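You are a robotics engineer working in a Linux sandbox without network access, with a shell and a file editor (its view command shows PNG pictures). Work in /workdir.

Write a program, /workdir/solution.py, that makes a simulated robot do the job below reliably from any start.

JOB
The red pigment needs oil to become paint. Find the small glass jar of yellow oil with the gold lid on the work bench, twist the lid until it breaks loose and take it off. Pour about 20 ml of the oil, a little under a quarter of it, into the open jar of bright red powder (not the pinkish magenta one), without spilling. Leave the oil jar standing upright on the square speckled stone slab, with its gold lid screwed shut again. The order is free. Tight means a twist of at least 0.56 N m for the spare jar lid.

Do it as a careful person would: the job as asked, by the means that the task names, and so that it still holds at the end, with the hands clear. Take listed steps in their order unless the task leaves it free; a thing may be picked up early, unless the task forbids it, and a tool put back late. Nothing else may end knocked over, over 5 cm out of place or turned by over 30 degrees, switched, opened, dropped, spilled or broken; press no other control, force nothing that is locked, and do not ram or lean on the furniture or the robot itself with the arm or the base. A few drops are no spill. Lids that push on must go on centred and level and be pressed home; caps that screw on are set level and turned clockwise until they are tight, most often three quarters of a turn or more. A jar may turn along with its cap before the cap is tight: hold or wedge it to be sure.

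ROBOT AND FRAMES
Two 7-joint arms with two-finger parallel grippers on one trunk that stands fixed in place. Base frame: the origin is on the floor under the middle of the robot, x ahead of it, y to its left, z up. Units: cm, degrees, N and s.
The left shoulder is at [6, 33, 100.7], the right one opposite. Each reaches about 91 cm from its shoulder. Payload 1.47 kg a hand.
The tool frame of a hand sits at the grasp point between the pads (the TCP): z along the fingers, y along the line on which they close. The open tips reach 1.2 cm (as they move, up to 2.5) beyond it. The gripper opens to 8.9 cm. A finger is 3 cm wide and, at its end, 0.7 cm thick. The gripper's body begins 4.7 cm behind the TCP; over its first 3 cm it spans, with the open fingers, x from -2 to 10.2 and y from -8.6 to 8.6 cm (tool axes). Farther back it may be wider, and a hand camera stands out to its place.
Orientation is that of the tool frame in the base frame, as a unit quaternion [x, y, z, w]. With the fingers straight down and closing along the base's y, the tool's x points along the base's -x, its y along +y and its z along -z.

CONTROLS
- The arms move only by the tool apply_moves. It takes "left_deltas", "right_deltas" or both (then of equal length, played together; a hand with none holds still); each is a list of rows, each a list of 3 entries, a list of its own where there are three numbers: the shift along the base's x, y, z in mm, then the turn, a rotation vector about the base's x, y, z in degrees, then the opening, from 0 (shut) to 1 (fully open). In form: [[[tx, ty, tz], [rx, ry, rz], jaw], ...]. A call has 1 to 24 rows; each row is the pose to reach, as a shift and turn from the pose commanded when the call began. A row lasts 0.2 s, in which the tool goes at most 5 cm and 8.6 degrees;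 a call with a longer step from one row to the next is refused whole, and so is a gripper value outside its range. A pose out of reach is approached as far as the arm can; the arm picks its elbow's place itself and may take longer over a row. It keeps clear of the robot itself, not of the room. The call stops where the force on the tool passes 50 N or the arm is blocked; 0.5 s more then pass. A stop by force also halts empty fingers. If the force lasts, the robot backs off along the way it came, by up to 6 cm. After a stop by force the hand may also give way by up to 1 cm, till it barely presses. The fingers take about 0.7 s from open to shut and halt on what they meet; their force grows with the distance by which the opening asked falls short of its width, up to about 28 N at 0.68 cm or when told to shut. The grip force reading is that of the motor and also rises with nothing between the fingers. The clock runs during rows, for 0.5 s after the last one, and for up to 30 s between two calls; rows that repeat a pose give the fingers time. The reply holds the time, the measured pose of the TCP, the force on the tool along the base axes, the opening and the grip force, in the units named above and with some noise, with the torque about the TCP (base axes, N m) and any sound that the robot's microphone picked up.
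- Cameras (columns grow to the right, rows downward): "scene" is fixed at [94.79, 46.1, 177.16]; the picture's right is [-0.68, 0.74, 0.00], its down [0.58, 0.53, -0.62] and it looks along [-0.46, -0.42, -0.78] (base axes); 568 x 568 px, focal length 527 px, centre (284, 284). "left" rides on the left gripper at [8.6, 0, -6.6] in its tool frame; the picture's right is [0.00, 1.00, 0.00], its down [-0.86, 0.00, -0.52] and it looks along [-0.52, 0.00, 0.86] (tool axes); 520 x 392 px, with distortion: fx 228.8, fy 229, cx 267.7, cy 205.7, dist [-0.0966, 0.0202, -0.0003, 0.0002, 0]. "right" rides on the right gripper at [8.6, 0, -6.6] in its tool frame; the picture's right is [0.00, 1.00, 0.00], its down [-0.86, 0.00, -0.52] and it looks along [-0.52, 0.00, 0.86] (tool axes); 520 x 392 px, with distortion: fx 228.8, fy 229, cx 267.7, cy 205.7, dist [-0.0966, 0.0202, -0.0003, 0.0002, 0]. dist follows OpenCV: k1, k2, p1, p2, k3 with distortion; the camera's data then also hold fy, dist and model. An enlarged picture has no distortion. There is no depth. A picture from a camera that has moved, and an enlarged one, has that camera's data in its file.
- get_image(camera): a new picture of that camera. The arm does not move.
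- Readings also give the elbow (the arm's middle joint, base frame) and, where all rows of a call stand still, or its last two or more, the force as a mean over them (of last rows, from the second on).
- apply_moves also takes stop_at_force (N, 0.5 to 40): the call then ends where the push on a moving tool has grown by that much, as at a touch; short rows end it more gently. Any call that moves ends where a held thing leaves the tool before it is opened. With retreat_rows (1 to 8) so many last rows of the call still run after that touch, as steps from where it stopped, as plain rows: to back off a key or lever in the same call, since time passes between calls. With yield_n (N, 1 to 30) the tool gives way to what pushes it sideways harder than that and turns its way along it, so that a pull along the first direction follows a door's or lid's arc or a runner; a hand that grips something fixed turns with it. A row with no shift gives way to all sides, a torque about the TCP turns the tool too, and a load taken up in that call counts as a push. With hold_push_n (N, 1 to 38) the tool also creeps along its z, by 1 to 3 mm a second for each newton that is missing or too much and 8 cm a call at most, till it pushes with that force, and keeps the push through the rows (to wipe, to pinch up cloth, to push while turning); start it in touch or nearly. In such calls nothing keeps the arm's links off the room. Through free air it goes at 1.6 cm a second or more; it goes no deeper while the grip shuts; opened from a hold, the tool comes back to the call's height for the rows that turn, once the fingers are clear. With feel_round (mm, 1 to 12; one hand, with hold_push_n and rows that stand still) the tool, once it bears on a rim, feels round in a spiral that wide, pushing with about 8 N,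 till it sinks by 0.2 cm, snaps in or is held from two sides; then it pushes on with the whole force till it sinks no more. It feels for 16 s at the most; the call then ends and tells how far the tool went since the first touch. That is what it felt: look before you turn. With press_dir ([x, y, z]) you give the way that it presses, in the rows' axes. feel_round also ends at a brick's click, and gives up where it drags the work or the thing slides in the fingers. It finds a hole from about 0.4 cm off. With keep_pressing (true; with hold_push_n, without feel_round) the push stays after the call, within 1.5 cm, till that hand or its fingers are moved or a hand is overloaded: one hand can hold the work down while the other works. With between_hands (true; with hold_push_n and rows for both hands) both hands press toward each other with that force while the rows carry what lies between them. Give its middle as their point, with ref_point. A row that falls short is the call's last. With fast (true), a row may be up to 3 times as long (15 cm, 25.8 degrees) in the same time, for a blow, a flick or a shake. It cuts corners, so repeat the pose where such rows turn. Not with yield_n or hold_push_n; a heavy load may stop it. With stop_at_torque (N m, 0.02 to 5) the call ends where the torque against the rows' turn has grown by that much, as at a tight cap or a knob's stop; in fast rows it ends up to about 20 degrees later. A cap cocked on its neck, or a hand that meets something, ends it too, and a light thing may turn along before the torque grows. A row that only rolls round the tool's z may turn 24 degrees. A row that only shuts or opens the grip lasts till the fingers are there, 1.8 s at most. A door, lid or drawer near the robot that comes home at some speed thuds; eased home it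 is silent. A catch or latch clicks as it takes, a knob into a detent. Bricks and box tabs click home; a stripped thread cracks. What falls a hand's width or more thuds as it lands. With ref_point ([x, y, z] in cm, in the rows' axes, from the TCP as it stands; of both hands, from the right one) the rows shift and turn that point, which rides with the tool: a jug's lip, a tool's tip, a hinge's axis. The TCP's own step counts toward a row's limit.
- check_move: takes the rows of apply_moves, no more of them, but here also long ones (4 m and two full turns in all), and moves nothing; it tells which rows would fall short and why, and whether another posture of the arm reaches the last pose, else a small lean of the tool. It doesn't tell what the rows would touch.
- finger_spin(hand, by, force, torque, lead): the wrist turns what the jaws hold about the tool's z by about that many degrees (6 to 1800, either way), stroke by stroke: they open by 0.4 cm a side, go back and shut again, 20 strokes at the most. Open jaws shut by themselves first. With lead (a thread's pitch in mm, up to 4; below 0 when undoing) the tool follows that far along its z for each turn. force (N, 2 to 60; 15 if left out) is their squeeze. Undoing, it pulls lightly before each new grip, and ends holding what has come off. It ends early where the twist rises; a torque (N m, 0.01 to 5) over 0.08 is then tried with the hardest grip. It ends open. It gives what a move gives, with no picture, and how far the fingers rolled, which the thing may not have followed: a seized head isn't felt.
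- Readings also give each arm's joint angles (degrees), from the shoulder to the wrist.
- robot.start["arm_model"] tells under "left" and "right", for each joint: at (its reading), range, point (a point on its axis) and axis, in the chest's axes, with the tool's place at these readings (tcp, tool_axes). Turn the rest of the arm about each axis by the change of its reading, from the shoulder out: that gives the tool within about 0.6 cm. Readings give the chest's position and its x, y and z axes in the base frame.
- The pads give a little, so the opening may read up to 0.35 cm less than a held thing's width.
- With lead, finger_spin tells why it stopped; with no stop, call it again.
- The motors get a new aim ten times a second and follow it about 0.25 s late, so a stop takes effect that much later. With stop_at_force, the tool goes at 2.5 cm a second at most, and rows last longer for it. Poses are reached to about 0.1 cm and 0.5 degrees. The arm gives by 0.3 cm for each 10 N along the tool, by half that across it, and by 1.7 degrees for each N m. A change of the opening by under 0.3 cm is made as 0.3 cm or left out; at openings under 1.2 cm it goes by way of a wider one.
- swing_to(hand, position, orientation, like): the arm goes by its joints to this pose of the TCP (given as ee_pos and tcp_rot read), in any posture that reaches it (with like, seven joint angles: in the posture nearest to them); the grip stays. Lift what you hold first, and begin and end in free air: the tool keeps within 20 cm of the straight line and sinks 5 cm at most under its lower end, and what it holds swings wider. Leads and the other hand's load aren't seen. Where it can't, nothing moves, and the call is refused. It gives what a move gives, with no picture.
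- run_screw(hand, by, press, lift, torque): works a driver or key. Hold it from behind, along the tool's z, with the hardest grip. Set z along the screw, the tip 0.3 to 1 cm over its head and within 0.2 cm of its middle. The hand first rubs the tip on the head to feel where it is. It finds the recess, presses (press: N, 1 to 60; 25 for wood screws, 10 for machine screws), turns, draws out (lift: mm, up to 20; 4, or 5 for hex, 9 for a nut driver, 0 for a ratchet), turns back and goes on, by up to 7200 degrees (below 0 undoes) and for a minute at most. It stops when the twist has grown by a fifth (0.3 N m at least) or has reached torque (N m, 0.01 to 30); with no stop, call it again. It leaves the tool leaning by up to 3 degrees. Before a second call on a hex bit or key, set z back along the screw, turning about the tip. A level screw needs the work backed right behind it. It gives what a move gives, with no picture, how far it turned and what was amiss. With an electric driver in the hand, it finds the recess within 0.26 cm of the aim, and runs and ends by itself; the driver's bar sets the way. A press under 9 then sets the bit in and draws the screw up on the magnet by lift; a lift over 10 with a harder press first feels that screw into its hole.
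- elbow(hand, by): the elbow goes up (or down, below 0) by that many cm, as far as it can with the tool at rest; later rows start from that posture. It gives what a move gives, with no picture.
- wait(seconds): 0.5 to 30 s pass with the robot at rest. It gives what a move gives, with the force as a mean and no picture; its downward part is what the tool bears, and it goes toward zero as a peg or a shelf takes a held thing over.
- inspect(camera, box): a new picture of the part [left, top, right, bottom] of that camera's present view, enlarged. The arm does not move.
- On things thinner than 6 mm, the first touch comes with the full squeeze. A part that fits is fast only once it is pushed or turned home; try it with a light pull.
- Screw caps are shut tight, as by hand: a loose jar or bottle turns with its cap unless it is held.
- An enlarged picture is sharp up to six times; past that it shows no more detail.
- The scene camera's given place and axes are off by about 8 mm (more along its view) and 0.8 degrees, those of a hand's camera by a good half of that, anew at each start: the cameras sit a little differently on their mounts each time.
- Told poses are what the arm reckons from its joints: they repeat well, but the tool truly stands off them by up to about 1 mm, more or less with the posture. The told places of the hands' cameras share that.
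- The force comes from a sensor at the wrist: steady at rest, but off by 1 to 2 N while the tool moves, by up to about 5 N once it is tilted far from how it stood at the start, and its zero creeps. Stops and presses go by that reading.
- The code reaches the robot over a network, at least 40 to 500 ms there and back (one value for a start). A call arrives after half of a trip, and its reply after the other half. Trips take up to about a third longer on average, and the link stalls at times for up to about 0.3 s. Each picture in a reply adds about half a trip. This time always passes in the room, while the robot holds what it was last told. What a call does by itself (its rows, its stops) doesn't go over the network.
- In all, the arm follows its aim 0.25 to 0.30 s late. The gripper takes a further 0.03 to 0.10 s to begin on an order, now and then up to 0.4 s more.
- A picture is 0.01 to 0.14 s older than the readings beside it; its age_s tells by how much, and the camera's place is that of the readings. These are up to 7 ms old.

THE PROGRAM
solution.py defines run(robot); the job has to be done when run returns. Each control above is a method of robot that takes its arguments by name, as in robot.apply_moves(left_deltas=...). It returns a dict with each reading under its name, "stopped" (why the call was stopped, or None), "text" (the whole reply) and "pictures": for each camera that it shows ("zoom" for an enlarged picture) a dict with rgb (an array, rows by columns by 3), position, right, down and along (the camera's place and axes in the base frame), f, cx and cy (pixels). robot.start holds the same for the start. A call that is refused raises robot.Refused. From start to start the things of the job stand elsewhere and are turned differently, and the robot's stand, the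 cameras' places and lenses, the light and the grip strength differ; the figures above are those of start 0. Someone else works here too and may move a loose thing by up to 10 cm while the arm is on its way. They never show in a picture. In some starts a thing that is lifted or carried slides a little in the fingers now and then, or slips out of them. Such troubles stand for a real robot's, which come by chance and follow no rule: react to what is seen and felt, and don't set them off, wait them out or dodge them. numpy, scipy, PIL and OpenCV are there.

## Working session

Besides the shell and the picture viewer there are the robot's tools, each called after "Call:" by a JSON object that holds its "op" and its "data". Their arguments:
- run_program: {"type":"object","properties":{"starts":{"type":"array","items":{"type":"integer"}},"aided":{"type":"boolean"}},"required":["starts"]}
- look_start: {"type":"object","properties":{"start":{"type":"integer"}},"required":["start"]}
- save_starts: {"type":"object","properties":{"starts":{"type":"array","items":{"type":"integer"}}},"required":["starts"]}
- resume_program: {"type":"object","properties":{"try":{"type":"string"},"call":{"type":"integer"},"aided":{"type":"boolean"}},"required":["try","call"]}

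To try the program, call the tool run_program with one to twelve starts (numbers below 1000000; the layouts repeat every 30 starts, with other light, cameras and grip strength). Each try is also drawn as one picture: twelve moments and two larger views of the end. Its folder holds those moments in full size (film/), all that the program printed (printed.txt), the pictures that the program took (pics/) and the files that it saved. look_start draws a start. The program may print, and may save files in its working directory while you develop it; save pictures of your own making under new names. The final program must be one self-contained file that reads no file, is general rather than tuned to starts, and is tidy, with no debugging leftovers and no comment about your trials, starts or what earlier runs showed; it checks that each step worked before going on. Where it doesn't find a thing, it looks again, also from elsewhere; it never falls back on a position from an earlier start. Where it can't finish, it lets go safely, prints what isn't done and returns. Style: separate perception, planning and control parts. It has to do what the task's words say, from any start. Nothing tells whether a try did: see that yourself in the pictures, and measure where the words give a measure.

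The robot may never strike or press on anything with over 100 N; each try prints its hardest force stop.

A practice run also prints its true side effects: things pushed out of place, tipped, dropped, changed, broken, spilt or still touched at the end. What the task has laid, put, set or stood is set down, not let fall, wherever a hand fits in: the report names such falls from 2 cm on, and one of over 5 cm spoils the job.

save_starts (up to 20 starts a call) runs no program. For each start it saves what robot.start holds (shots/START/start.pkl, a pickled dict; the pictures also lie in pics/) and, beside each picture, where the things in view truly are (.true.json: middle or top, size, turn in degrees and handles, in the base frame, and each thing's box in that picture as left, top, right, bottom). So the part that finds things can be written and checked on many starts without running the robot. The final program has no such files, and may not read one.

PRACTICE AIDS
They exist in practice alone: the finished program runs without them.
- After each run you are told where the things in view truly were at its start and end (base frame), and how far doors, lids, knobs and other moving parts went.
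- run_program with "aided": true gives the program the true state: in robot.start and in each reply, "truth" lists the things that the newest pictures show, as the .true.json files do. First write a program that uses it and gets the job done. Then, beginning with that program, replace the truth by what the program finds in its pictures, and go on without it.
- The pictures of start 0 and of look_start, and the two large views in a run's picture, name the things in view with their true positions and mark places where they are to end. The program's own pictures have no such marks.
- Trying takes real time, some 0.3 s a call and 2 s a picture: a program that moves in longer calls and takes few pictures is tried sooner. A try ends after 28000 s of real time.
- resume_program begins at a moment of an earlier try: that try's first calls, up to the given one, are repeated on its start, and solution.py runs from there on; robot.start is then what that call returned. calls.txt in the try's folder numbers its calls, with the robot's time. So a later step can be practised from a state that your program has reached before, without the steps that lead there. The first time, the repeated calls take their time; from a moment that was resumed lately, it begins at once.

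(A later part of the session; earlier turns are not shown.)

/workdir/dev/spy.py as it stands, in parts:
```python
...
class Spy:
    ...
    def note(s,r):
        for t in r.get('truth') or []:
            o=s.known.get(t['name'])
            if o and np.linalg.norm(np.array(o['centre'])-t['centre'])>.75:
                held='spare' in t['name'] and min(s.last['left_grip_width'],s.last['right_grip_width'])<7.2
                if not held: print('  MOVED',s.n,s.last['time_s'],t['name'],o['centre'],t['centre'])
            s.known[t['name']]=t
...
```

```bash
cd /workdir; grep -v "dye root" runs/015_start4/log.txt | sed -n '50,200p' | cut -c1-230
```

```text
[71 t=92.1] Capper._lay_lid_down
    STOP 75 apply_moves stopped in row 20 (left hand): the force on the tool changed by as much as was asked; the commanded pose now lies on the row's lin
  [76] grip left 0.84 p [44.53 17.8  88.09] w 7.44 g 0.1 F [0.1, -0.2, -0.1] T [0.01, 0.01, -0.01] J [ 27  -4  -6 136   0  47 117] lid [44.5, 17.8, 86.5] 152.0 0 jar [46.  -0.1 90.3] 13.0
  [77] _lay_lid_down -> True
[77 t=105.4] Holder.regrip
  [78] grip right 1 p [45.72 -0.82 90.68] w 8.88 g 0.1 F [0.2, -0.5, -0.7] T [0.12, -0.04, 0.05] J [  17    7    6  148  132   64 -162] lid [44.5, 17.8, 86.5] 152.0 0 jar [46.  -0.1 90.3] 13.0
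  [81] locate_jar rim in regrip at [46.09 -0.1  94.59] err [ 0.09  0.   -0.01] lean 0.0 sup 0.90 m [-0.03 -0.06  0.49 -0.21  0.4   0.1 ]
  [84] locate_jar rim in regrip at [46.08 -0.11 94.59] err [ 0.08 -0.01 -0.01] lean 0.0 sup 1.00 m [-0.03 -0.07  0.49 -0.23  0.39  0.13]
  level 3.5300000000000438
  [87] locate_jar rim in regrip at [46.08 -0.13 94.59] err [ 0.08 -0.03 -0.01] lean 0.0 sup 0.95 m [-0.03 -0.08  0.5  -0.25  0.39  0.14]
  level 3.5400000000000436
  [91] grip right 0 p [45.71 -0.87 90.72] w 6.55 g 28.3 F [-0.1, -0.9, -0.3] T [0.11, -0.05, 0.06] J [  17    7    6  148  133   63 -163] lid [44.5, 17.8, 86.5] 152.0 0 jar [46.1  0.  90.3] 13.0
  [93] locate_jar rim in _close at [46.09 -0.08 94.6 ] err [-0.01 -0.08 -0.  ] lean 0.0 sup 0.92 m [-0.03 -0.07  0.48 -0.25  0.38  0.15]
  [93] regrip -> 3.5350000000000437
[94 t=116.0] Holder.pour_at 65.62393414412102 70.6948340847591
  [96] fit rim in _jar_is_firm at [46.04 -0.01 96.56] err [-0.01  0.    0.06] lean 0.6 sup 0.79
[97 t=120.2] Holder._aim
  [102] fit red in _see_red_jar at [ 63.37 -22.87  85.33] err [ 0.17  0.43 -0.67] lean 0.0 sup 0.93
  [104] fit red in _see_red_jar at [ 64.23 -22.22  85.47] err [ 1.03  1.08 -0.53] lean 0.0 sup 0.32
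  [105] fit rim in _jar_is_firm at [ 61.25 -21.8  112.97] err [ 0.12 -0.24 -0.06] lean 45.2 sup 0.77
  [105] _aim -> True
[105 t=127.8] Holder._tip 65.62393414412102 70.6948340847591
  [110] wait 6 tilt 70.85 J [  0  12 -15 123  92  88 -64]
  [112] wait 1.5 tilt 44.67 J [  1   8 -15 124  91  84 -87]
  [112] _tip -> 70.84929382583472
[112 t=145.7] Holder._stand_jar
    STOP 117 apply_moves stopped in row 20 (right hand): the force on the tool changed by as much as was asked; the commanded pose now lies on the row's li
  [117] pour_at -> 70.84929382583472
[117 t=158.3] Holder.regrip
  [118] grip right 1 p [45.8  -0.75 90.74] w 8.88 g 0.0 F [-0.1, -0.7, -0.6] T [0.11, -0.03, 0.02] J [  17    7    6  148  133   64 -163] lid [44.5, 17.8, 86.5] 152.0 0 jar [46.2  0.1 90.3] 13.0
  [121] locate_jar rim in regrip at [46.21  0.06 94.59] err [ 0.01 -0.04 -0.01] lean 0.0 sup 0.85 m [-0.03 -0.08  0.47 -0.28  0.37  0.15]
  [124] locate_jar rim in regrip at [46.2   0.04 94.61] err [ 0.   -0.06  0.01] lean 0.0 sup 1.00 m [-0.03 -0.08  0.49 -0.3   0.37  0.16]
  level 2.860000000000058
  [127] locate_jar rim in regrip at [46.2   0.03 94.61] err [-0.   -0.07  0.01] lean 0.0 sup 0.98 m [-0.03 -0.08  0.49 -0.31  0.36  0.18]
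  level 2.860000000000058
  [133] grip right 0 p [45.87 -0.77 90.64] w 6.55 g 28.4 F [0.1, -0.1, -0.3] T [0.07, -0.02, 0.02] J [  17    8    6  148  133   64 -163] lid [44.5, 17.8, 86.5] 152.0 0 jar [46.2  0.1 90.3] 13.0
  [135] locate_jar rim in _close at [46.27  0.06 94.61] err [ 0.08 -0.04  0.01] lean 0.0 sup 0.87 m [-0.04 -0.07  0.47 -0.34  0.35  0.19]
  [135] regrip -> 2.860000000000058
Poured 20.1 ml of oil so far.
[135 t=170.8] Capper.screw_on
[135 t=170.8] Capper._pick_up_lid
  [136] fit lid in _see_lid_lying at [44.56 17.79 86.44] err [ 0.06 -0.01 -0.06] lean 0.0 sup 0.96
  [140] grip left 0 p [44.57 17.79 88.09] w 6.1 g 27.4 F [-0.9, 0.1, 2.3] T [0.06, -0.01, -0.02] J [ 27  -4  -5 136   0  47 117] lid [44.6, 17.8, 86.5] 152.0 0 jar [46.2  0.1 90.3] 12.0
[140 t=177.3] Capper._seat
  [143] fit lid in _lid_in_hand at [46.28  0.11 97.48] err [ 0.08  0.01 -0.12] lean 0.2 sup 0.87
    STOP 145 apply_moves stopped in row 14 (left hand): the force on the tool changed by as much as was asked; the commanded pose now lies on the row's lin
  [145] _seat -> True
[145 t=185.3] Capper._tighten
[145 t=185.3] Capper._turn -75.0
  [147] grip left 0.84 p [46.24  0.09 95.99] w 7.44 g 0.1 F [0.0, -0.1, -0.1] T [0.02, 0.0, -0.01] J [ 28  10  12 106  -2  64  76] lid [46.2, 0.1, 94.4] 93.0 0 jar [46.2  0.1 90.3] 13.0
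  [152] grip left 0 p [46.2   0.12 95.87] w 6.14 g 27.6 F [2.7, 0.3, 0.1] T [0.04, -0.03, -0.03] J [ 33  10   7 106  -2  64 141] lid [46.2, 0.1, 94.4] 93.0 0 jar [46.2  0.1 90.3] 13.0
[152 t=197.8] Capper._turn -75.0
    STOP 153 apply_moves stopped in row 8 (left hand): the torque grew by the amount asked; the commanded pose is now the measured one
  [153] _turn -> stopped in row 8 (left hand): the torque grew by the amount asked; the commanded pose is now the measured one
  [153] _tighten -> True
[153 t=201.5] Capper.let_go
  [154] grip left 1 p [46.37  0.14 95.74] w 8.88 g 0.0 F [0.0, -0.3, -0.3] T [0.04, 0.0, -0.01] J [ 31  10   9 106  -2  64 116] lid [46.3, 0.1, 94.3] 75.0 0 jar [46.3  0.1 90.3] 11.0
[156 t=205.1] Capper._lid_is_home
  [157] fit lid in lid_on_neck at [46.26 -0.03 94.29] err [-0.04 -0.13 -0.01] lean 0.6 sup 0.86
  [157] _lid_is_home -> True
[157 t=205.1] Holder.let_go
  [158] grip right 1 p [45.86 -0.81 90.67] w 8.88 g 0.1 F [0.0, -0.6, -0.6] T [0.12, -0.04, 0.03] J [  17    7    7  148  135   64 -164] lid [46.3, 0.1, 94.3] 75.0 0 jar [46.3  0.1 90.3] 11.0
[161 t=211.1] Carrier.bring
  [165] look red 0.8 slab 0.9
  [166] fit lid in _see_jar at [46.42  0.05 94.04] err [ 0.12 -0.05 -0.26] lean 0.0 sup 1.00
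  [166] locate_jar lid in _see_jar at [46.46  0.02 94.25] err [ 0.16 -0.08 -0.05] lean 0.0 sup 1.00 m [-0.03  0.12  0.31  0.38  0.07  0.08]
[166 t=214.0] Carrier._grasp
  [168] locate_jar lid in _grasp at [46.35  0.07 94.26] err [ 0.05 -0.03 -0.04] lean 0.0 sup 0.93 m [-0.03  0.04  0.29  0.12  0.18 -0.01]
  [170] locate_jar lid in _grasp at [46.27  0.07 94.26] err [-0.03 -0.03 -0.04] lean 0.0 sup 0.99 m [-0.11  0.04  0.27  0.08  0.36 -0.02]
  [173] grip left 0 p [46.27  0.05 92.05] w 6.55 g 28.0 F [-0.1, 0.1, 0.2] T [-0.05, -0.02, 0.0] J [ 26   3  13 126  -1  36   1] lid [46.3, 0.0, 94.3] 75.0 0 jar [46.3  0.  90.3] 11.0
  [174] locate_jar lid in _grasp at [46.27  0.04 94.26] err [-0.03  0.04 -0.04] lean 0.0 sup 0.62 m [-0.11  0.01  0.3  -0.09  0.31 -0.04]
  [174] _grasp -> True
[174 t=224.6] Carrier._carry
  [177] fit lid in _slid at [47.59  9.51 95.97] err [ 0.09  0.01 -0.03] lean 2.2 sup 0.64
  [177] fit lid in _slid at [47.58  9.51 95.96] err [ 0.08  0.01 -0.04] lean 1.8 sup 0.65
  [177] fit lid in _slid at [47.47  9.53 95.78] err [-0.03  0.03 -0.22] lean 1.4 sup 0.40
  [180] fit lid in _slid at [48.66 18.88 97.58] err [ 0.06 -0.02 -0.02] lean 2.1 sup 0.59
  [180] fit lid in _slid at [48.66 18.88 97.57] err [ 0.06 -0.02 -0.03] lean 2.2 sup 0.58
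  [180] fit lid in _slid at [48.34 18.87 97.01] err [-0.26 -0.03 -0.59] lean 3.0 sup 0.30
  [183] fit lid in _slid at [49.99 28.34 97.53] err [-0.01  0.04 -0.07] lean 1.6 sup 0.58
  [183] fit lid in _slid at [49.99 28.34 97.53] err [-0.01  0.04 -0.07] lean 1.4 sup 0.58
  [183] fit lid in _slid at [49.75 28.22 94.3 ] err [-0.25 -0.08 -3.3 ] lean 0.3 sup 0.06
  [186] fit lid in _slid at [56.06 29.95 97.55] err [ 0.06  0.05 -0.05] lean 2.1 sup 0.61
  [186] fit lid in _slid at [56.06 29.95 97.55] err [ 0.06  0.05 -0.05] lean 1.8 sup 0.61
  [186] fit lid in _slid at [55.71 29.85 96.96] err [-0.29 -0.05 -0.64] lean 0.2 sup 0.31
  [189] fit lid in _slid at [63.61 27.34 97.51] err [ 0.01  0.04 -0.09] lean 2.1 sup 0.60
  [189] fit lid in _slid at [63.6  27.34 97.5 ] err [ 0.    0.04 -0.1 ] lean 1.8 sup 0.56
  [189] fit lid in _slid at [63.27 27.24 96.97] err [-0.33 -0.06 -0.63] lean 0.1 sup 0.30
[190 t=248.7] Carrier._set_down
    STOP 191 apply_moves stopped in row 8 (left hand): the force on the tool changed by as much as was asked; the commanded pose now lies on the row's line
  [192] grip left 1 p [63.58 27.35 94.08] w 8.88 g 0.0 F [-0.1, 0.2, -0.2] T [-0.03, -0.02, -0.03] J [  8  12  -2 111   1  42   0] lid [63.6, 27.3, 96.3] 109.0 0 jar [63.6 27.3 92.3] 45.0
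  [197] look red 0.8 slab 0.5
  [198] fit lid in _see_jar at [63.65 27.31 96.3 ] err [ 0.05  0.01 -0.  ] lean 0.0 sup 1.00
  [198] locate_jar lid in _see_jar at [63.64 27.33 96.25] err [ 0.04  0.03 -0.05] lean 0.0 sup 1.00 m [-0.11  0.01  0.3  -0.09  0.31 -0.02]
[198 t=256.4] Job.let_go
[198 t=256.4] Carrier.let_go
[198 t=256.4] Carrier.let_go
[198 t=256.4] Capper.let_go
[198 t=256.4] Holder.let_go
All steps are done.
END calls 198 sim 256.4 real 900 pics 73 {'get_image': 93, 'swing_to': 44, 'apply_moves': 690, 'inspect': 13, 'check_move': 0, 'wait': 50}
```

```bash
cd /workdir; grep -v "dye root" runs/015_start2/log.txt | cut -c1-130 | grep -v "grip \|locate_jar"
```

```text
[0 t=0.0] Bench.search
  [3] look red 0.8 slab 1.8
[4 t=5.8] Carrier.bring
  [8] look red 1.4 slab 1.1
  [9] fit lid in _see_jar at [46.9  -8.33 94.57] err [0.3  0.67 0.27] lean 0.0 sup 1.00
[9 t=9.5] Carrier._grasp
  [17] _grasp -> True
[17 t=23.0] Carrier._carry
  [20] fit lid in _slid at [46.1  -1.46 96.06] err [ 0.    0.04 -0.04] lean 0.5 sup 0.73
  [20] fit lid in _slid at [46.1  -1.45 96.06] err [-0.    0.05 -0.04] lean 0.6 sup 0.73
  [20] fit lid in _slid at [46.07 -1.51 95.9 ] err [-0.03 -0.01 -0.2 ] lean 2.6 sup 0.44
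  [22] fit lid in _slid at [45.97  0.   96.14] err [-0.03  0.   -0.06] lean 0.4 sup 0.77
  [22] fit lid in _slid at [45.96  0.   96.13] err [-0.04  0.   -0.07] lean 0.3 sup 0.75
  [22] fit lid in _slid at [45.92 -0.08 95.9 ] err [-0.08 -0.08 -0.3 ] lean 1.4 sup 0.33
[22 t=28.1] Carrier._set_down
    STOP 23 apply_moves stopped in row 10 (right hand): the force on the tool changed by as much as was asked; the commanded pose 
  [29] look red 1.2 slab 1.3
  [30] fit lid in _see_jar at [46.09 -0.03 94.22] err [ 0.09 -0.03 -0.08] lean 0.0 sup 1.00
[30 t=36.1] Holder.take_hold Station(place=array([46.09, -0.03]), azimuth=65)
  [34] look red 1.5 slab 1.0
  [44] take_hold -> True
[44 t=62.0] Capper._survey
[51 t=73.0] Capper._unscrew
  [59] fit lid in _lid_in_hand at [45.95  0.02 94.24] err [-0.05  0.02 -0.06] lean 0.2 sup 0.96
[59 t=83.2] Capper._turn 65.0
[66 t=96.5] Capper._turn 65.0
[68 t=103.1] Capper._lay_lid_down
    STOP 72 apply_moves stopped in row 20 (left hand): the force on the tool changed by as much as was asked; the commanded pose n
  [74] _lay_lid_down -> True
[74 t=117.3] Holder.regrip
  level 3.5800000000000427
  level 3.5900000000000425
[93 t=133.7] Holder.pour_at 65.25002805142728 70.29373581987116
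  [95] fit rim in _jar_is_firm at [45.99 -0.05 96.6 ] err [-0.03  0.05  0.  ] lean 1.7 sup 0.77
[96 t=139.2] Holder._aim
  [101] fit red in _see_red_jar at [ 73.31 -17.74  85.4 ] err [ 0.11  0.56 -0.6 ] lean 0.0 sup 0.96
  [103] fit red in _see_red_jar at [ 74.35 -17.25  85.72] err [ 1.15  1.05 -0.28] lean 0.0 sup 0.32
  [104] fit rim in _jar_is_firm at [ 71.21 -16.5  112.92] err [ 0.11  0.02 -0.11] lean 45.2 sup 0.67
  [104] _aim -> True
[104 t=148.4] Holder._tip 65.25002805142728 70.29373581987116
  [109] wait 6 tilt 70.30 J [  1  28  -8 102  98  82 -58]
  [111] wait 1.5 tilt 45.07 J [  3  23  -9 103  96  78 -81]
  [111] _tip -> 70.29584987579224
[111 t=167.8] Holder._stand_jar
    STOP 116 apply_moves stopped in row 20 (right hand): the force on the tool changed by as much as was asked; the commanded pose
  [116] pour_at -> 70.29584987579224
[116 t=181.6] Holder.regrip
  level 2.9400000000000563
  level 2.960000000000056
Poured 18.9 ml of oil so far.
[134 t=197.4] Capper.screw_on
[134 t=197.4] Capper._pick_up_lid
  [135] fit lid in _see_lid_lying at [48.12 17.93 86.46] err [-0.08  0.03 -0.04] lean 0.0 sup 0.98
[141 t=207.3] Capper._seat
  [144] fit lid in _lid_in_hand at [46.08  0.05 97.57] err [-0.02 -0.05 -0.13] lean 0.3 sup 0.84
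    STOP 148 apply_moves stopped in row 13 (left hand): the force on the tool changed by as much as was asked; the commanded pose 
  [148] _seat -> True
[148 t=218.3] Capper._tighten
[148 t=218.3] Capper._turn -75.0
[154 t=230.8] Capper._turn -75.0
    STOP 155 apply_moves stopped in row 5 (left hand): the torque grew by the amount asked; the commanded pose is now the measured
  [155] _turn -> stopped in row 5 (left hand): the torque grew by the amount asked; the commanded pose is now the measured one
  [155] _tighten -> True
[155 t=233.3] Capper.let_go
[158 t=237.5] Capper._lid_is_home
  [159] fit lid in lid_on_neck at [46.13  0.06 94.26] err [ 0.03 -0.04 -0.04] lean 0.6 sup 0.92
  [159] _lid_is_home -> True
[159 t=237.5] Holder.let_go
[163 t=244.4] Carrier.bring
  [167] look red 1.0 slab 1.7
  [168] fit lid in _see_jar at [46.21  0.07 94.12] err [ 0.11 -0.03 -0.18] lean 0.0 sup 1.00
[168 t=247.4] Carrier._grasp
  [176] _grasp -> True
[176 t=261.1] Carrier._carry
  [179] fit lid in _slid at [51.7   8.14 95.98] err [-0.    0.04 -0.12] lean 1.7 sup 0.64
  [179] fit lid in _slid at [51.69  8.14 95.97] err [-0.01  0.04 -0.13] lean 1.8 sup 0.63
  [179] fit lid in _slid at [51.44  8.38 95.2 ] err [-0.26  0.28 -0.9 ] lean 4.3 sup 0.32
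  [182] fit lid in _slid at [57.04 16.12 97.5 ] err [-0.06  0.02  0.  ] lean 3.2 sup 0.59
  [182] fit lid in _slid at [57.03 16.12 97.5 ] err [-0.07  0.02 -0.  ] lean 2.8 sup 0.57
  [182] fit lid in _slid at [57.03 16.12 97.39] err [-0.07  0.02 -0.11] lean 6.1 sup 0.51
  [185] fit lid in _slid at [62.48 24.09 97.55] err [-0.02 -0.01 -0.05] lean 2.0 sup 0.62
  [185] fit lid in _slid at [62.47 24.09 97.54] err [-0.03 -0.01 -0.06] lean 2.0 sup 0.64
  [185] fit lid in _slid at [62.24 24.25 97.09] err [-0.26  0.15 -0.51] lean 0.4 sup 0.34
  [188] fit lid in _slid at [67.96 32.06 97.52] err [-0.04  0.06 -0.08] lean 2.0 sup 0.59
  [188] fit lid in _slid at [67.96 32.06 97.51] err [-0.04  0.06 -0.09] lean 1.8 sup 0.59
  [188] fit lid in _slid at [67.76 32.14 97.05] err [-0.24  0.14 -0.55] lean 3.6 sup 0.34
  [191] fit lid in _slid at [70.07 35.31 97.54] err [-0.03  0.01 -0.16] lean 4.1 sup 0.53
  [191] fit lid in _slid at [70.07 35.31 97.57] err [-0.03  0.01 -0.13] lean 3.2 sup 0.57
  [191] fit lid in _slid at [69.69 35.28 96.29] err [-0.41 -0.02 -1.41] lean 12.7 sup 0.36
[192 t=286.7] Carrier._set_down
    STOP 193 apply_moves stopped in row 8 (left hand): the force on the tool changed by as much as was asked; the commanded pose n
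  [199] look red 1.3 slab 1.2
  [200] fit lid in _see_jar at [70.2  35.36 96.33] err [0.1  0.06 0.03] lean 0.0 sup 1.00
[200 t=295.6] Job.let_go
[200 t=295.6] Carrier.let_go
[200 t=295.6] Carrier.let_go
[200 t=295.6] Capper.let_go
[200 t=295.6] Holder.let_go
All steps are done.
END calls 200 sim 295.6 real 932 pics 72 {'get_image': 121, 'swing_to': 45, 'apply_moves': 692, 'inspect': 18, 'check_move': 1, 'w
```

```bash
cd /workdir; python3 - <<'E'
s=open('dev/spy.py').read()
s=s.replace("if o and np.linalg.norm","if o and 'dye root' not in t['name'] and np.linalg.norm")
open('dev/spy.py','w').write(s)
E
```

```text
(no output)
```

Call:
{"op": "run_program", "data": {"starts": [0,1,3,5,6,8,10,12,14,15,16,17], "aided": true}}

```text
start 0: the program ran to its end; ended at 276 s after 202 calls; force stops 0; side effects: none; picture: runs/016_start0/film.png
truly, at the start (base frame, cm): spare jar middle [43.3, -22.9, 90.3], turned 86.0 degrees; red pigment jar middle [56.4, -28.1, 91.7], turned -155.0 degrees; granite grinding slab middle [73.1, 33.5, 87.0], turned -175.0 degrees; spare jar lid middle [43.3, -22.9, 94.3], turned 86.0 degrees
truly, at the end (base frame, cm): spare jar middle [72.7, 33.1, 92.3], turned 147.0 degrees; red pigment jar middle [56.4, -28.1, 91.7], turned -155.0 degrees; granite grinding slab middle [73.1, 33.5, 87.0], turned -175.0 degrees; spare jar lid middle [72.7, 33.1, 96.3], turned -149.0 degrees; left hot plate heat dial middle [89.8, 42.5, 90.3], turned to 210.0 degrees (shut 210.0, open 0.0); right hot plate heat dial middle [89.8, 22.5, 90.3], turned to 210.0 degrees (shut 210.0, open 0.0); pigment spoon middle [70.0, 17.5, 86.7], turned 5.0 degrees; porcelain muller middle [63.5, 51.0, 91.1], turned -90.0 degrees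; dish of linseed oil middle [74.5, 51.5, 87.5], turned -90.0 degrees; water bath pan middle [97.7, 38.1, 97.6], turned -140.0 degrees; open empty jar middle [85.5, 58.0, 90.3], turned -90.0 degrees; hot plate middle [102.5, 32.5, 90.2], turned -90.0 degrees; weighing dish middle [50.0, 49.0, 87.5], turned -90.0 degrees; navy jar lid middle [73.4, 3.1, 86.5], turned -90.0 degrees; blue-stained jar lid middle [80.5, 2.4, 86.5], turned 90.0 degrees; mug of ochre chips middle [73.0, 70.0, 90.0], turned 110.0 degrees
truly, parts that move: right hot plate heat dial turns from 210 (shut) to 0 (open) degrees: 210 at the start, 210 to 210 on the way, 210 at the end; left hot plate heat dial turns from 210 (shut) to 0 (open) degrees: 210 at the start, 210 to 210 on the way, 210 at the end
Poured 18.5 ml of oil so far.
All steps are done.
END calls 202 sim 274.1 real 1045 pics 72 {'get_image': 139, 'swing_to': 39, 'apply_moves': 746, 'inspect': 22, 'check_move': 0, 'wait': 91}

start 1: the program ran to its end; ended at 293 s after 233 calls; force stops 0; side effects: none; picture: runs/016_start1/film.png
truly, at the start (base frame, cm): spare jar middle [55.2, -9.1, 90.3], turned 23.0 degrees; red pigment jar middle [46.6, -25.0, 91.7], turned -180.0 degrees; granite grinding slab middle [62.0, 34.6, 87.0], turned -5.0 degrees; spare jar lid middle [55.2, -9.1, 94.3], turned 23.0 degrees
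truly, at the end (base frame, cm): spare jar middle [60.8, 33.2, 92.3], turned 77.0 degrees; red pigment jar middle [46.6, -25.0, 91.7], turned -180.0 degrees; granite grinding slab middle [62.0, 34.6, 87.0], turned -5.0 degrees; spare jar lid middle [60.8, 33.2, 96.3], turned 135.0 degrees; porcelain muller middle [58.5, 51.0, 91.1], turned -90.0 degrees; pigment spoon middle [65.0, 17.5, 86.7], turned 5.0 degrees; dish of linseed oil middle [69.5, 51.5, 87.5], turned -90.0 degrees; weighing dish middle [45.0, 49.0, 87.5], turned -90.0 degrees; left hot plate heat dial middle [84.8, 42.5, 90.3], turned to 210.0 degrees (shut 210.0, open 0.0); right hot plate heat dial middle [84.8, 22.5, 90.3], turned to 210.0 degrees (shut 210.0, open 0.0); open empty jar middle [80.5, 58.0, 90.3], turned -90.0 degrees; water bath pan middle [92.7, 38.1, 97.6], turned -140.0 degrees; navy jar lid middle [68.4, 3.1, 86.5], turned -90.0 degrees; red-stained jar lid middle [64.7, -8.7, 86.5], turned 90.0 degrees; blue-stained jar lid middle [75.5, 2.4, 86.5], turned 90.0 degrees; hot plate middle [97.5, 32.5, 90.2], turned -90.0 degrees
truly, parts that move: right hot plate heat dial turns from 210 (shut) to 0 (open) degrees: 210 at the start, 210 to 210 on the way, 210 at the end; left hot plate heat dial turns from 210 (shut) to 0 (open) degrees: 210 at the start, 210 to 210 on the way, 210 at the end
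Poured 18.6 ml of oil so far.
All steps are done.
END calls 233 sim 292.0 real 1235 pics 91 {'get_image': 171, 'swing_to': 72, 'apply_moves': 896, 'inspect': 21, 'check_move': 0, 'wait': 64}

start 3: the program ran to its end; ended at 320 s after 199 calls; force stops 0; side effects: none; picture: runs/016_start3/film.png
truly, at the start (base frame, cm): spare jar middle [57.4, -35.3, 90.3], turned 57.0 degrees; red pigment jar middle [84.8, -40.5, 91.7], turned 111.0 degrees; granite grinding slab middle [71.5, 28.5, 87.0], turned -87.0 degrees; spare jar lid middle [57.4, -35.3, 94.3], turned 57.0 degrees; pigment spoon middle [70.0, 12.5, 86.7], turned 5.0 degrees; navy jar lid middle [73.4, -1.9, 86.5], turned -90.0 degrees
truly, at the end (base frame, cm): spare jar middle [71.5, 26.8, 92.3], turned 131.0 degrees; red pigment jar middle [84.8, -40.5, 91.7], turned 111.0 degrees; granite grinding slab middle [71.5, 28.5, 87.0], turned -87.0 degrees; spare jar lid middle [71.5, 26.8, 96.3], turned -165.0 degrees; pigment spoon middle [70.0, 12.5, 86.7], turned 5.0 degrees; right hot plate heat dial middle [89.9, 17.5, 90.3], turned to 210.0 degrees (shut 210.0, open 0.0); left hot plate heat dial middle [89.9, 37.5, 90.3], turned to 210.0 degrees (shut 210.0, open 0.0); porcelain muller middle [63.5, 46.0, 91.1], turned -90.0 degrees; dish of linseed oil middle [74.5, 46.5, 87.5], turned -90.0 degrees; water bath pan middle [97.7, 33.0, 97.6], turned -140.0 degrees; weighing dish middle [50.0, 44.0, 87.5], turned -90.0 degrees; open empty jar middle [85.5, 53.0, 90.3], turned -90.0 degrees; hot plate middle [102.5, 27.5, 90.2], turned -90.0 degrees; navy jar lid middle [73.4, -1.9, 86.5], turned -90.0 degrees; blue-stained jar lid middle [80.5, -2.6, 86.5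], turned 90.0 degrees; red-stained jar lid middle [69.7, -13.8, 86.5], turned 90.0 degrees
truly, parts that move: right hot plate heat dial turns from 210 (shut) to 0 (open) degrees: 210 at the start, 210 to 210 on the way, 210 at the end; left hot plate heat dial turns from 210 (shut) to 0 (open) degrees: 210 at the start, 210 to 210 on the way, 210 at the end
Poured 19.2 ml of oil so far.
All steps are done.
END calls 199 sim 316.8 real 1167 pics 72 {'get_image': 180, 'swing_to': 39, 'apply_moves': 848, 'inspect': 29, 'check_move': 4, 'wait': 59}

start 5: the program ran to its end; ended at 197 s after 159 calls; force stops 0; side effects: none; picture: runs/016_start5/film.png
truly, at the start (base frame, cm): spare jar middle [51.5, -8.1, 90.3], turned 126.0 degrees; red pigment jar middle [73.2, -23.3, 91.7], turned -90.0 degrees; granite grinding slab middle [51.6, 27.7, 87.0], turned -178.0 degrees; spare jar lid middle [51.5, -8.1, 94.3], turned 126.0 degrees
truly, at the end (base frame, cm): spare jar middle [46.2, 0.1, 90.3], turned 142.0 degrees; red pigment jar middle [73.2, -23.3, 91.7], turned -90.0 degrees; granite grinding slab middle [51.6, 27.7, 87.0], turned -178.0 degrees; spare jar lid middle [37.4, 15.6, 86.5], turned -56.0 degrees; weighing dish middle [50.0, 44.0, 87.5], turned -90.0 degrees; red-stained jar lid middle [69.7, -13.8, 86.5], turned 90.0 degrees; navy jar lid middle [73.4, -1.9, 86.5], turned -90.0 degrees; pigment spoon middle [70.0, 12.5, 86.7], turned 5.0 degrees; violet pigment jar middle [77.0, -15.8, 91.7], turned -90.0 degrees; violet-stained jar lid middle [77.1, -8.2, 86.5], turned 90.0 degrees; porcelain muller middle [63.5, 46.0, 91.1], turned -90.0 degrees; pencil middle [72.1, -29.2, 86.3], turned 157.0 degrees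; lilac tissue middle [69.9, -35.3, 86.0], its own corners [[67.7, -27.6, 86.0], [62.6, -38.5, 86.0], [72.1, -42.9, 86.0], [77.2, -32.1, 86.0]], 100% lying open
Poured 20.4 ml of oil so far.
Stopped: something is in the way of the fingers at the lid.
Not done: screw the lid shut; stand the jar on the slab.
END calls 159 sim 197.2 real 897 pics 57 {'get_image': 86, 'swing_to': 31, 'apply_moves': 616, 'inspect': 18, 'check_move': 0, 'wait': 138}

start 6: the program ran to its end; ended at 262 s after 203 calls; force stops 0; side effects: none; picture: runs/016_start6/film.png
truly, at the start (base frame, cm): spare jar middle [45.7, -20.9, 90.3], turned 4.0 degrees; red pigment jar middle [68.2, -18.3, 91.7], turned -90.0 degrees; granite grinding slab middle [51.4, 31.8, 87.0], turned -174.0 degrees; spare jar lid middle [45.7, -20.9, 94.3], turned 4.0 degrees
truly, at the end (base frame, cm): spare jar middle [51.2, 30.8, 92.3], turned 63.0 degrees; red pigment jar middle [68.2, -18.3, 91.7], turned -90.0 degrees; granite grinding slab middle [51.4, 31.8, 87.0], turned -174.0 degrees; spare jar lid middle [51.2, 30.8, 96.3], turned 125.0 degrees; porcelain muller middle [58.5, 51.0, 91.1], turned -90.0 degrees; weighing dish middle [45.0, 49.0, 87.5], turned -90.0 degrees; pigment spoon middle [65.0, 17.5, 86.7], turned 5.0 degrees; dish of linseed oil middle [69.5, 51.5, 87.5], turned -90.0 degrees; right hot plate heat dial middle [84.9, 22.5, 90.3], turned to 210.0 degrees (shut 210.0, open 0.0); red-stained jar lid middle [64.7, -8.8, 86.5], turned 90.0 degrees; navy jar lid middle [68.4, 3.1, 86.5], turned -90.0 degrees; left hot plate heat dial middle [84.9, 42.5, 90.3], turned to 210.0 degrees (shut 210.0, open 0.0); mortar middle [43.6, 66.0, 90.5], turned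 -60.0 degrees; pestle middle [40.7, 67.9, 95.4], turned -34.0 degrees; lilac tissue middle [64.9, -30.3, 86.0], its own corners [[62.7, -22.6, 86.0], [57.6, -33.5, 86.0], [67.1, -37.9, 86.0], [72.2, -27.1, 86.0]], 100% lying open; pencil middle [67.1, -24.2, 86.3], turned 157.0 degrees
truly, parts that move: right hot plate heat dial turns from 210 (shut) to 0 (open) degrees: 210 at the start, 210 to 210 on the way, 210 at the end; left hot plate heat dial turns from 210 (shut) to 0 (open) degrees: 210 at the start, 210 to 210 on the way, 210 at the end
Poured 20.9 ml of oil so far.
All steps are done.
END calls 203 sim 260.4 real 1047 pics 76 {'get_image': 131, 'swing_to': 35, 'apply_moves': 714, 'inspect': 18, 'check_move': 0, 'wait': 139}

start 8: the program ran to its end; ended at 270 s after 194 calls; force stops 0; side effects: none; picture: runs/016_start8/film.png
truly, at the start (base frame, cm): spare jar middle [53.3, -9.4, 90.3], turned -14.0 degrees; red pigment jar middle [57.4, -34.1, 91.7], turned -96.0 degrees; granite grinding slab middle [67.1, 27.4, 87.0], turned -88.0 degrees; spare jar lid middle [53.3, -9.4, 94.3], turned -14.0 degrees
truly, at the end (base frame, cm): spare jar middle [66.1, 24.7, 92.3], turned 30.0 degrees; red pigment jar middle [57.4, -34.1, 91.7], turned -96.0 degrees; granite grinding slab middle [67.1, 27.4, 87.0], turned -88.0 degrees; spare jar lid middle [66.1, 24.7, 96.3], turned 94.0 degrees; pigment spoon middle [70.0, 12.5, 86.7], turned 5.0 degrees; porcelain muller middle [63.5, 46.0, 91.1], turned -90.0 degrees; right hot plate heat dial middle [89.9, 17.5, 90.3], turned to 210.0 degrees (shut 210.0, open 0.0); dish of linseed oil middle [74.5, 46.5, 87.5], turned -90.0 degrees; left hot plate heat dial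 middle [89.9, 37.5, 90.3], turned to 210.0 degrees (shut 210.0, open 0.0); weighing dish middle [50.0, 44.0, 87.5], turned -90.0 degrees; navy jar lid middle [73.4, -1.9, 86.5], turned -90.0 degrees; water bath pan middle [97.7, 33.0, 97.6], turned -140.0 degrees; blue-stained jar lid middle [80.5, -2.6, 86.5], turned 90.0 degrees; open empty jar middle [85.5, 53.0, 90.3], turned -90.0 degrees; hot plate middle [102.5, 27.5, 90.2], turned -90.0 degrees; red-stained jar lid middle [69.7, -13.8, 86.5], turned 90.0 degrees
truly, parts that move: right hot plate heat dial turns from 210 (shut) to 0 (open) degrees: 210 at the start, 210 to 210 on the way, 210 at the end; left hot plate heat dial turns from 210 (shut) to 0 (open) degrees: 210 at the start, 210 to 210 on the way, 210 at the end
Poured 19.7 ml of oil so far.
All steps are done.
END calls 194 sim 267.8 real 1098 pics 72 {'get_image': 138, 'swing_to': 42, 'apply_moves': 744, 'inspect': 20, 'check_move': 1, 'wait': 145}

start 10: the program ran to its end; ended at 322 s after 212 calls; force stops 0; side effects: none; picture: runs/016_start10/film.png
truly, at the start (base frame, cm): spare jar middle [45.0, 5.3, 90.3], turned 4.0 degrees; red pigment jar middle [52.2, -38.9, 91.7], turned 159.0 degrees; granite grinding slab middle [69.3, 27.7, 87.0], turned 85.0 degrees; spare jar lid middle [45.0, 5.3, 94.3], turned 4.0 degrees
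truly, at the end (base frame, cm): spare jar middle [69.2, 27.2, 92.3], turned 31.0 degrees; red pigment jar middle [52.2, -38.9, 91.7], turned 159.0 degrees; granite grinding slab middle [69.3, 27.7, 87.0], turned 85.0 degrees; spare jar lid middle [69.2, 27.2, 96.3], turned 86.0 degrees; right hot plate heat dial middle [84.9, 17.5, 90.3], turned to 210.0 degrees (shut 210.0, open 0.0); left hot plate heat dial middle [84.9, 37.5, 90.3], turned to 210.0 degrees (shut 210.0, open 0.0); pigment spoon middle [65.0, 12.5, 86.7], turned 5.0 degrees; porcelain muller middle [58.5, 46.0, 91.1], turned -90.0 degrees; dish of linseed oil middle [69.5, 46.5, 87.5], turned -90.0 degrees; water bath pan middle [92.7, 33.0, 97.6], turned -140.0 degrees; red-stained jar lid middle [64.7, -13.8, 86.5], turned 90.0 degrees; hot plate middle [97.5, 27.5, 90.2], turned -90.0 degrees; open empty jar middle [80.5, 53.0, 90.3], turned -90.0 degrees; violet pigment jar middle [72.0, -15.8, 91.7], turned -90.0 degrees; navy jar lid middle [68.4, -1.9, 86.5], turned -90.0 degrees; weighing dish middle [45.0, 44.0, 87.5], turned -90.0 degrees
truly, parts that move: right hot plate heat dial turns from 210 (shut) to 0 (open) degrees: 210 at the start, 210 to 210 on the way, 210 at the end; left hot plate heat dial turns from 210 (shut) to 0 (open) degrees: 210 at the start, 210 to 210 on the way, 210 at the end
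Poured 20.9 ml of oil so far.
All steps are done.
END calls 212 sim 319.0 real 1205 pics 82 {'get_image': 189, 'swing_to': 60, 'apply_moves': 827, 'inspect': 27, 'check_move': 1, 'wait': 90}

start 12: the program ran to its end; ended at 247 s after 187 calls; force stops 0; side effects: none; picture: runs/016_start12/film.png
truly, at the start (base frame, cm): spare jar middle [52.6, -14.3, 90.3], turned -157.0 degrees; red pigment jar middle [50.1, -34.3, 91.7], turned -128.0 degrees; granite grinding slab middle [78.3, 22.0, 87.0], turned 85.0 degrees; spare jar lid middle [52.6, -14.3, 94.3], turned -157.0 degrees
truly, at the end (base frame, cm): spare jar middle [77.1, 21.2, 92.3], turned -112.0 degrees; red pigment jar middle [50.1, -34.3, 91.7], turned -128.0 degrees; granite grinding slab middle [78.3, 22.0, 87.0], turned 85.0 degrees; spare jar lid middle [77.1, 21.2, 96.3], turned -66.0 degrees; right hot plate heat dial middle [89.9, 12.5, 90.3], turned to 210.0 degrees (shut 210.0, open 0.0); left hot plate heat dial middle [89.9, 32.5, 90.3], turned to 210.0 degrees (shut 210.0, open 0.0); pigment spoon middle [70.0, 7.5, 86.7], turned 5.0 degrees; water bath pan middle [97.7, 28.0, 97.6], turned -140.0 degrees; dish of linseed oil middle [74.5, 41.5, 87.5], turned -90.0 degrees; porcelain muller middle [63.5, 41.0, 91.1], turned -90.0 degrees; hot plate middle [102.5, 22.5, 90.2], turned -90.0 degrees; open empty jar middle [85.5, 48.0, 90.3], turned -90.0 degrees; navy jar lid middle [73.4, -6.9, 86.5], turned -90.0 degrees; blue-stained jar lid middle [80.5, -7.6, 86.5], turned 90.0 degrees; weighing dish middle [50.0, 39.0, 87.5], turned -90.0 degrees; blue pigment jar middle [84.2, -12.8, 90.3], turned -90.0 degrees
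truly, parts that move: right hot plate heat dial turns from 210 (shut) to 0 (open) degrees: 210 at the start, 210 to 210 on the way, 210 at the end; left hot plate heat dial turns from 210 (shut) to 0 (open) degrees: 210 at the start, 210 to 210 on the way, 210 at the end
Poured 19.5 ml of oil so far.
Stopped: the left hand stopped short: the pose is out of reach.
Not done: stand the jar on the slab.
END calls 187 sim 246.8 real 1034 pics 66 {'get_image': 117, 'swing_to': 37, 'apply_moves': 699, 'inspect': 19, 'check_move': 2, 'wait': 152}

start 14: the program ran to its end; ended at 192 s after 129 calls; force stops 0; side effects: spare jar tipped; spilled 75 ml or g; something was spilt; picture: runs/016_start14/film.png
truly, at the start (base frame, cm): spare jar middle [48.0, -28.0, 90.3], turned 130.0 degrees; red pigment jar middle [73.2, -23.3, 91.7], turned -90.0 degrees; granite grinding slab middle [65.9, 28.1, 87.0], turned -1.0 degrees; spare jar lid middle [48.0, -28.0, 94.3], turned 130.0 degrees
truly, at the end (base frame, cm): spare jar middle [36.8, 4.0, 89.3], turned -117.0 degrees; red pigment jar middle [73.2, -23.3, 91.7], turned -90.0 degrees; granite grinding slab middle [65.9, 28.1, 87.0], turned -1.0 degrees; spare jar lid middle [44.6, 17.8, 86.5], turned -60.0 degrees; weighing dish middle [50.0, 44.0, 87.5], turned -90.0 degrees; pigment spoon middle [70.0, 12.5, 86.7], turned 5.0 degrees; red-stained jar lid middle [69.7, -13.7, 86.5], turned 90.0 degrees; porcelain muller middle [63.5, 46.0, 91.1], turned -90.0 degrees; navy jar lid middle [73.4, -1.9, 86.5], turned -90.0 degrees; violet pigment jar middle [77.0, -15.8, 91.7], turned -90.0 degrees; violet-stained jar lid middle [77.1, -8.2, 86.5], turned 90.0 degrees; pencil middle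 [72.1, -29.2, 86.3], turned 157.0 degrees; lilac tissue middle [69.9, -35.3, 86.0], its own corners [[67.7, -27.6, 86.0], [62.6, -38.4, 86.0], [72.1, -42.9, 86.0], [77.2, -32.1, 86.0]], 100% lying open
Stopped: the right hand stopped short: stopped in row 7 (right hand): the held thing left the tool; the commanded pose is now the measured one.
  MOVED 103 162.2 spare jar [40.5, 3.4, 89.4] [36.8, 4.0, 89.3]
Stopped: the open jar could not be gripped again.
Not done: pour the oil; screw the lid shut; stand the jar on the slab.
END calls 129 sim 191.9 real 900 pics 50 {'get_image': 125, 'swing_to': 27, 'apply_moves': 687, 'inspect': 55}

start 15: the program ran to its end; ended at 183 s after 161 calls; force stops 0; side effects: spare jar tipped; spilled 77 ml or g; something was spilt; picture: runs/016_start15/film.png
truly, at the start (base frame, cm): spare jar middle [38.0, -19.7, 90.3], turned 63.0 degrees; red pigment jar middle [73.2, -23.3, 91.7], turned -90.0 degrees; granite grinding slab middle [71.5, 28.5, 87.0], turned -87.0 degrees; spare jar lid middle [38.0, -19.7, 94.3], turned 63.0 degrees
truly, at the end (base frame, cm): spare jar middle [40.2, 1.9, 89.3], turned 58.0 degrees; red pigment jar middle [73.2, -23.3, 91.7], turned -90.0 degrees; granite grinding slab middle [71.5, 28.5, 87.0], turned -87.0 degrees; spare jar lid middle [52.1, 16.1, 86.5], turned -152.0 degrees; pigment spoon middle [70.0, 12.5, 86.7], turned 5.0 degrees; weighing dish middle [50.0, 44.0, 87.5], turned -90.0 degrees; navy jar lid middle [73.4, -1.9, 86.5], turned -90.0 degrees; red-stained jar lid middle [69.7, -13.8, 86.5], turned 90.0 degrees; porcelain muller middle [63.5, 46.0, 91.1], turned -90.0 degrees; violet pigment jar middle [77.0, -15.8, 91.7], turned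 -90.0 degrees; blue-stained jar lid middle [80.5, -2.6, 86.5], turned 90.0 degrees; violet-stained jar lid middle [77.1, -8.2, 86.5], turned 90.0 degrees; pencil middle [72.1, -29.2, 86.3], turned 157.0 degrees; right hot plate heat dial middle [89.9, 17.5, 90.3], turned to 210.0 degrees (shut 210.0, open 0.0); lilac tissue middle [69.9, -35.3, 86.0], its own corners [[67.7, -27.6, 86.0], [62.6, -38.5, 86.0], [72.1, -42.9, 86.0], [77.2, -32.1, 86.0]], 100% lying open; ochre pigment jar middle [79.3, -27.8, 91.8], turned -90.0 degrees
truly, parts that move: right hot plate heat dial turns from 210 (shut) to 0 (open) degrees: 210 at the start, 210 to 210 on the way, 210 at the end
Stopped: the right hand stopped short: stopped in row 5 (right hand): the held thing left the tool; the commanded pose is now the measured one.
  MOVED 135 161.7 spare jar [43.6, -0.6, 89.3] [40.2, 1.9, 89.3]
Stopped: the open jar could not be gripped again.
Not done: pour the oil; screw the lid shut; stand the jar on the slab.
END calls 161 sim 183.1 real 938 pics 68 {'get_image': 141, 'swing_to': 57, 'apply_moves': 680, 'inspect': 52}

start 16: the program ran to its end; ended at 158 s after 126 calls; force stops 0; side effects: spare jar tipped; spilled 74 ml or g; something was spilt; picture: runs/016_start16/film.png
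truly, at the start (base frame, cm): spare jar middle [41.0, -6.9, 90.3], turned 57.0 degrees; red pigment jar middle [68.2, -18.3, 91.7], turned -90.0 degrees; granite grinding slab middle [66.5, 33.5, 87.0], turned -87.0 degrees; spare jar lid middle [41.0, -6.9, 94.3], turned 57.0 degrees
truly, at the end (base frame, cm): spare jar middle [47.7, 7.7, 89.4], turned -15.0 degrees; red pigment jar middle [68.2, -18.3, 91.7], turned -90.0 degrees; granite grinding slab middle [66.5, 33.5, 87.0], turned -87.0 degrees; spare jar lid middle [47.9, 19.2, 86.5], turned -159.0 degrees; pigment spoon middle [65.0, 17.5, 86.7], turned 5.0 degrees; navy jar lid middle [68.4, 3.1, 86.5], turned -90.0 degrees; red-stained jar lid middle [64.7, -8.8, 86.5], turned 90.0 degrees; weighing dish middle [45.0, 49.0, 87.5], turned -90.0 degrees; violet pigment jar middle [72.0, -10.8, 91.7], turned -90.0 degrees; blue-stained jar lid middle [75.5, 2.4, 86.5], turned 90.0 degrees; violet-stained jar lid middle [72.1, -3.2, 86.5], turned 90.0 degrees; porcelain muller middle [58.5, 51.0, 91.1], turned -90.0 degrees; pencil middle [67.1, -24.2, 86.3], turned 157.0 degrees; lilac tissue middle [64.9, -30.3, 86.0], its own corners [[62.7, -22.6, 86.0], [57.6, -33.5, 86.0], [67.1, -37.9, 86.0], [72.2, -27.1, 86.0]], 100% lying open; right hot plate heat dial middle [84.9, 22.5, 90.3], turned to 210.0 degrees (shut 210.0, open 0.0); white tissue middle [64.7, -32.4, 86.1], its own corners [[61.8, -25.0, 86.1], [57.7, -36.2, 86.0], [67.5, -39.8, 86.0], [71.6, -28.6, 86.2]], 100% lying open
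truly, parts that move: right hot plate heat dial turns from 210 (shut) to 0 (open) degrees: 210 at the start, 210 to 210 on the way, 210 at the end
Stopped: the right hand stopped short: stopped in row 6 (right hand): the held thing left the tool; the commanded pose is now the measured one.
Stopped: the open jar could not be gripped again.
Not done: pour the oil; screw the lid shut; stand the jar on the slab.
END calls 126 sim 157.7 real 701 pics 48 {'get_image': 101, 'swing_to': 34, 'apply_moves': 519, 'inspect': 42}

start 17: the program ran to its end; ended at 176 s after 129 calls; force stops 0; side effects: spare jar tipped; spilled 74 ml or g; something was spilt; picture: runs/016_start17/film.png
truly, at the start (base frame, cm): spare jar middle [39.2, -31.9, 90.3], turned 14.0 degrees; red pigment jar middle [73.2, -23.3, 91.7], turned -90.0 degrees; granite grinding slab middle [71.5, 28.5, 87.0], turned -87.0 degrees; spare jar lid middle [39.2, -31.9, 94.3], turned 14.0 degrees
truly, at the end (base frame, cm): spare jar middle [36.7, 4.3, 89.4], turned 53.0 degrees; red pigment jar middle [73.2, -23.3, 91.7], turned -90.0 degrees; granite grinding slab middle [71.5, 28.5, 87.0], turned -87.0 degrees; spare jar lid middle [52.0, 16.9, 86.5], turned 162.0 degrees; pigment spoon middle [70.0, 12.5, 86.7], turned 5.0 degrees; weighing dish middle [50.0, 44.0, 87.5], turned -90.0 degrees; navy jar lid middle [73.4, -1.9, 86.5], turned -90.0 degrees; porcelain muller middle [63.5, 46.0, 91.1], turned -90.0 degrees; red-stained jar lid middle [69.7, -13.8, 86.5], turned 90.0 degrees; blue-stained jar lid middle [80.5, -2.6, 86.5], turned 90.0 degrees; violet-stained jar lid middle [77.1, -8.2, 86.5], turned 90.0 degrees; violet pigment jar middle [77.0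, -15.8, 91.7], turned -90.0 degrees; right hot plate heat dial middle [89.9, 17.5, 90.3], turned to 210.0 degrees (shut 210.0, open 0.0); dish of linseed oil middle [74.5, 46.5, 87.5], turned -90.0 degrees; pencil middle [72.1, -29.2, 86.3], turned 157.0 degrees; blue pigment jar middle [84.2, -7.8, 90.3], turned -90.0 degrees
truly, parts that move: right hot plate heat dial turns from 210 (shut) to 0 (open) degrees: 210 at the start, 210 to 210 on the way, 210 at the end
Stopped: the right hand stopped short: stopped in row 5 (right hand): the held thing left the tool; the commanded pose is now the measured one.
  MOVED 104 150.2 spare jar [40.8, 3.6, 89.4] [36.7, 4.3, 89.4]
Stopped: the open jar could not be gripped again.
Not done: pour the oil; screw the lid shut; stand the jar on the slab.
END calls 129 sim 175.8 real 773 pics 50 {'get_image': 113, 'swing_to': 29, 'apply_moves': 581, 'inspect': 45}
```

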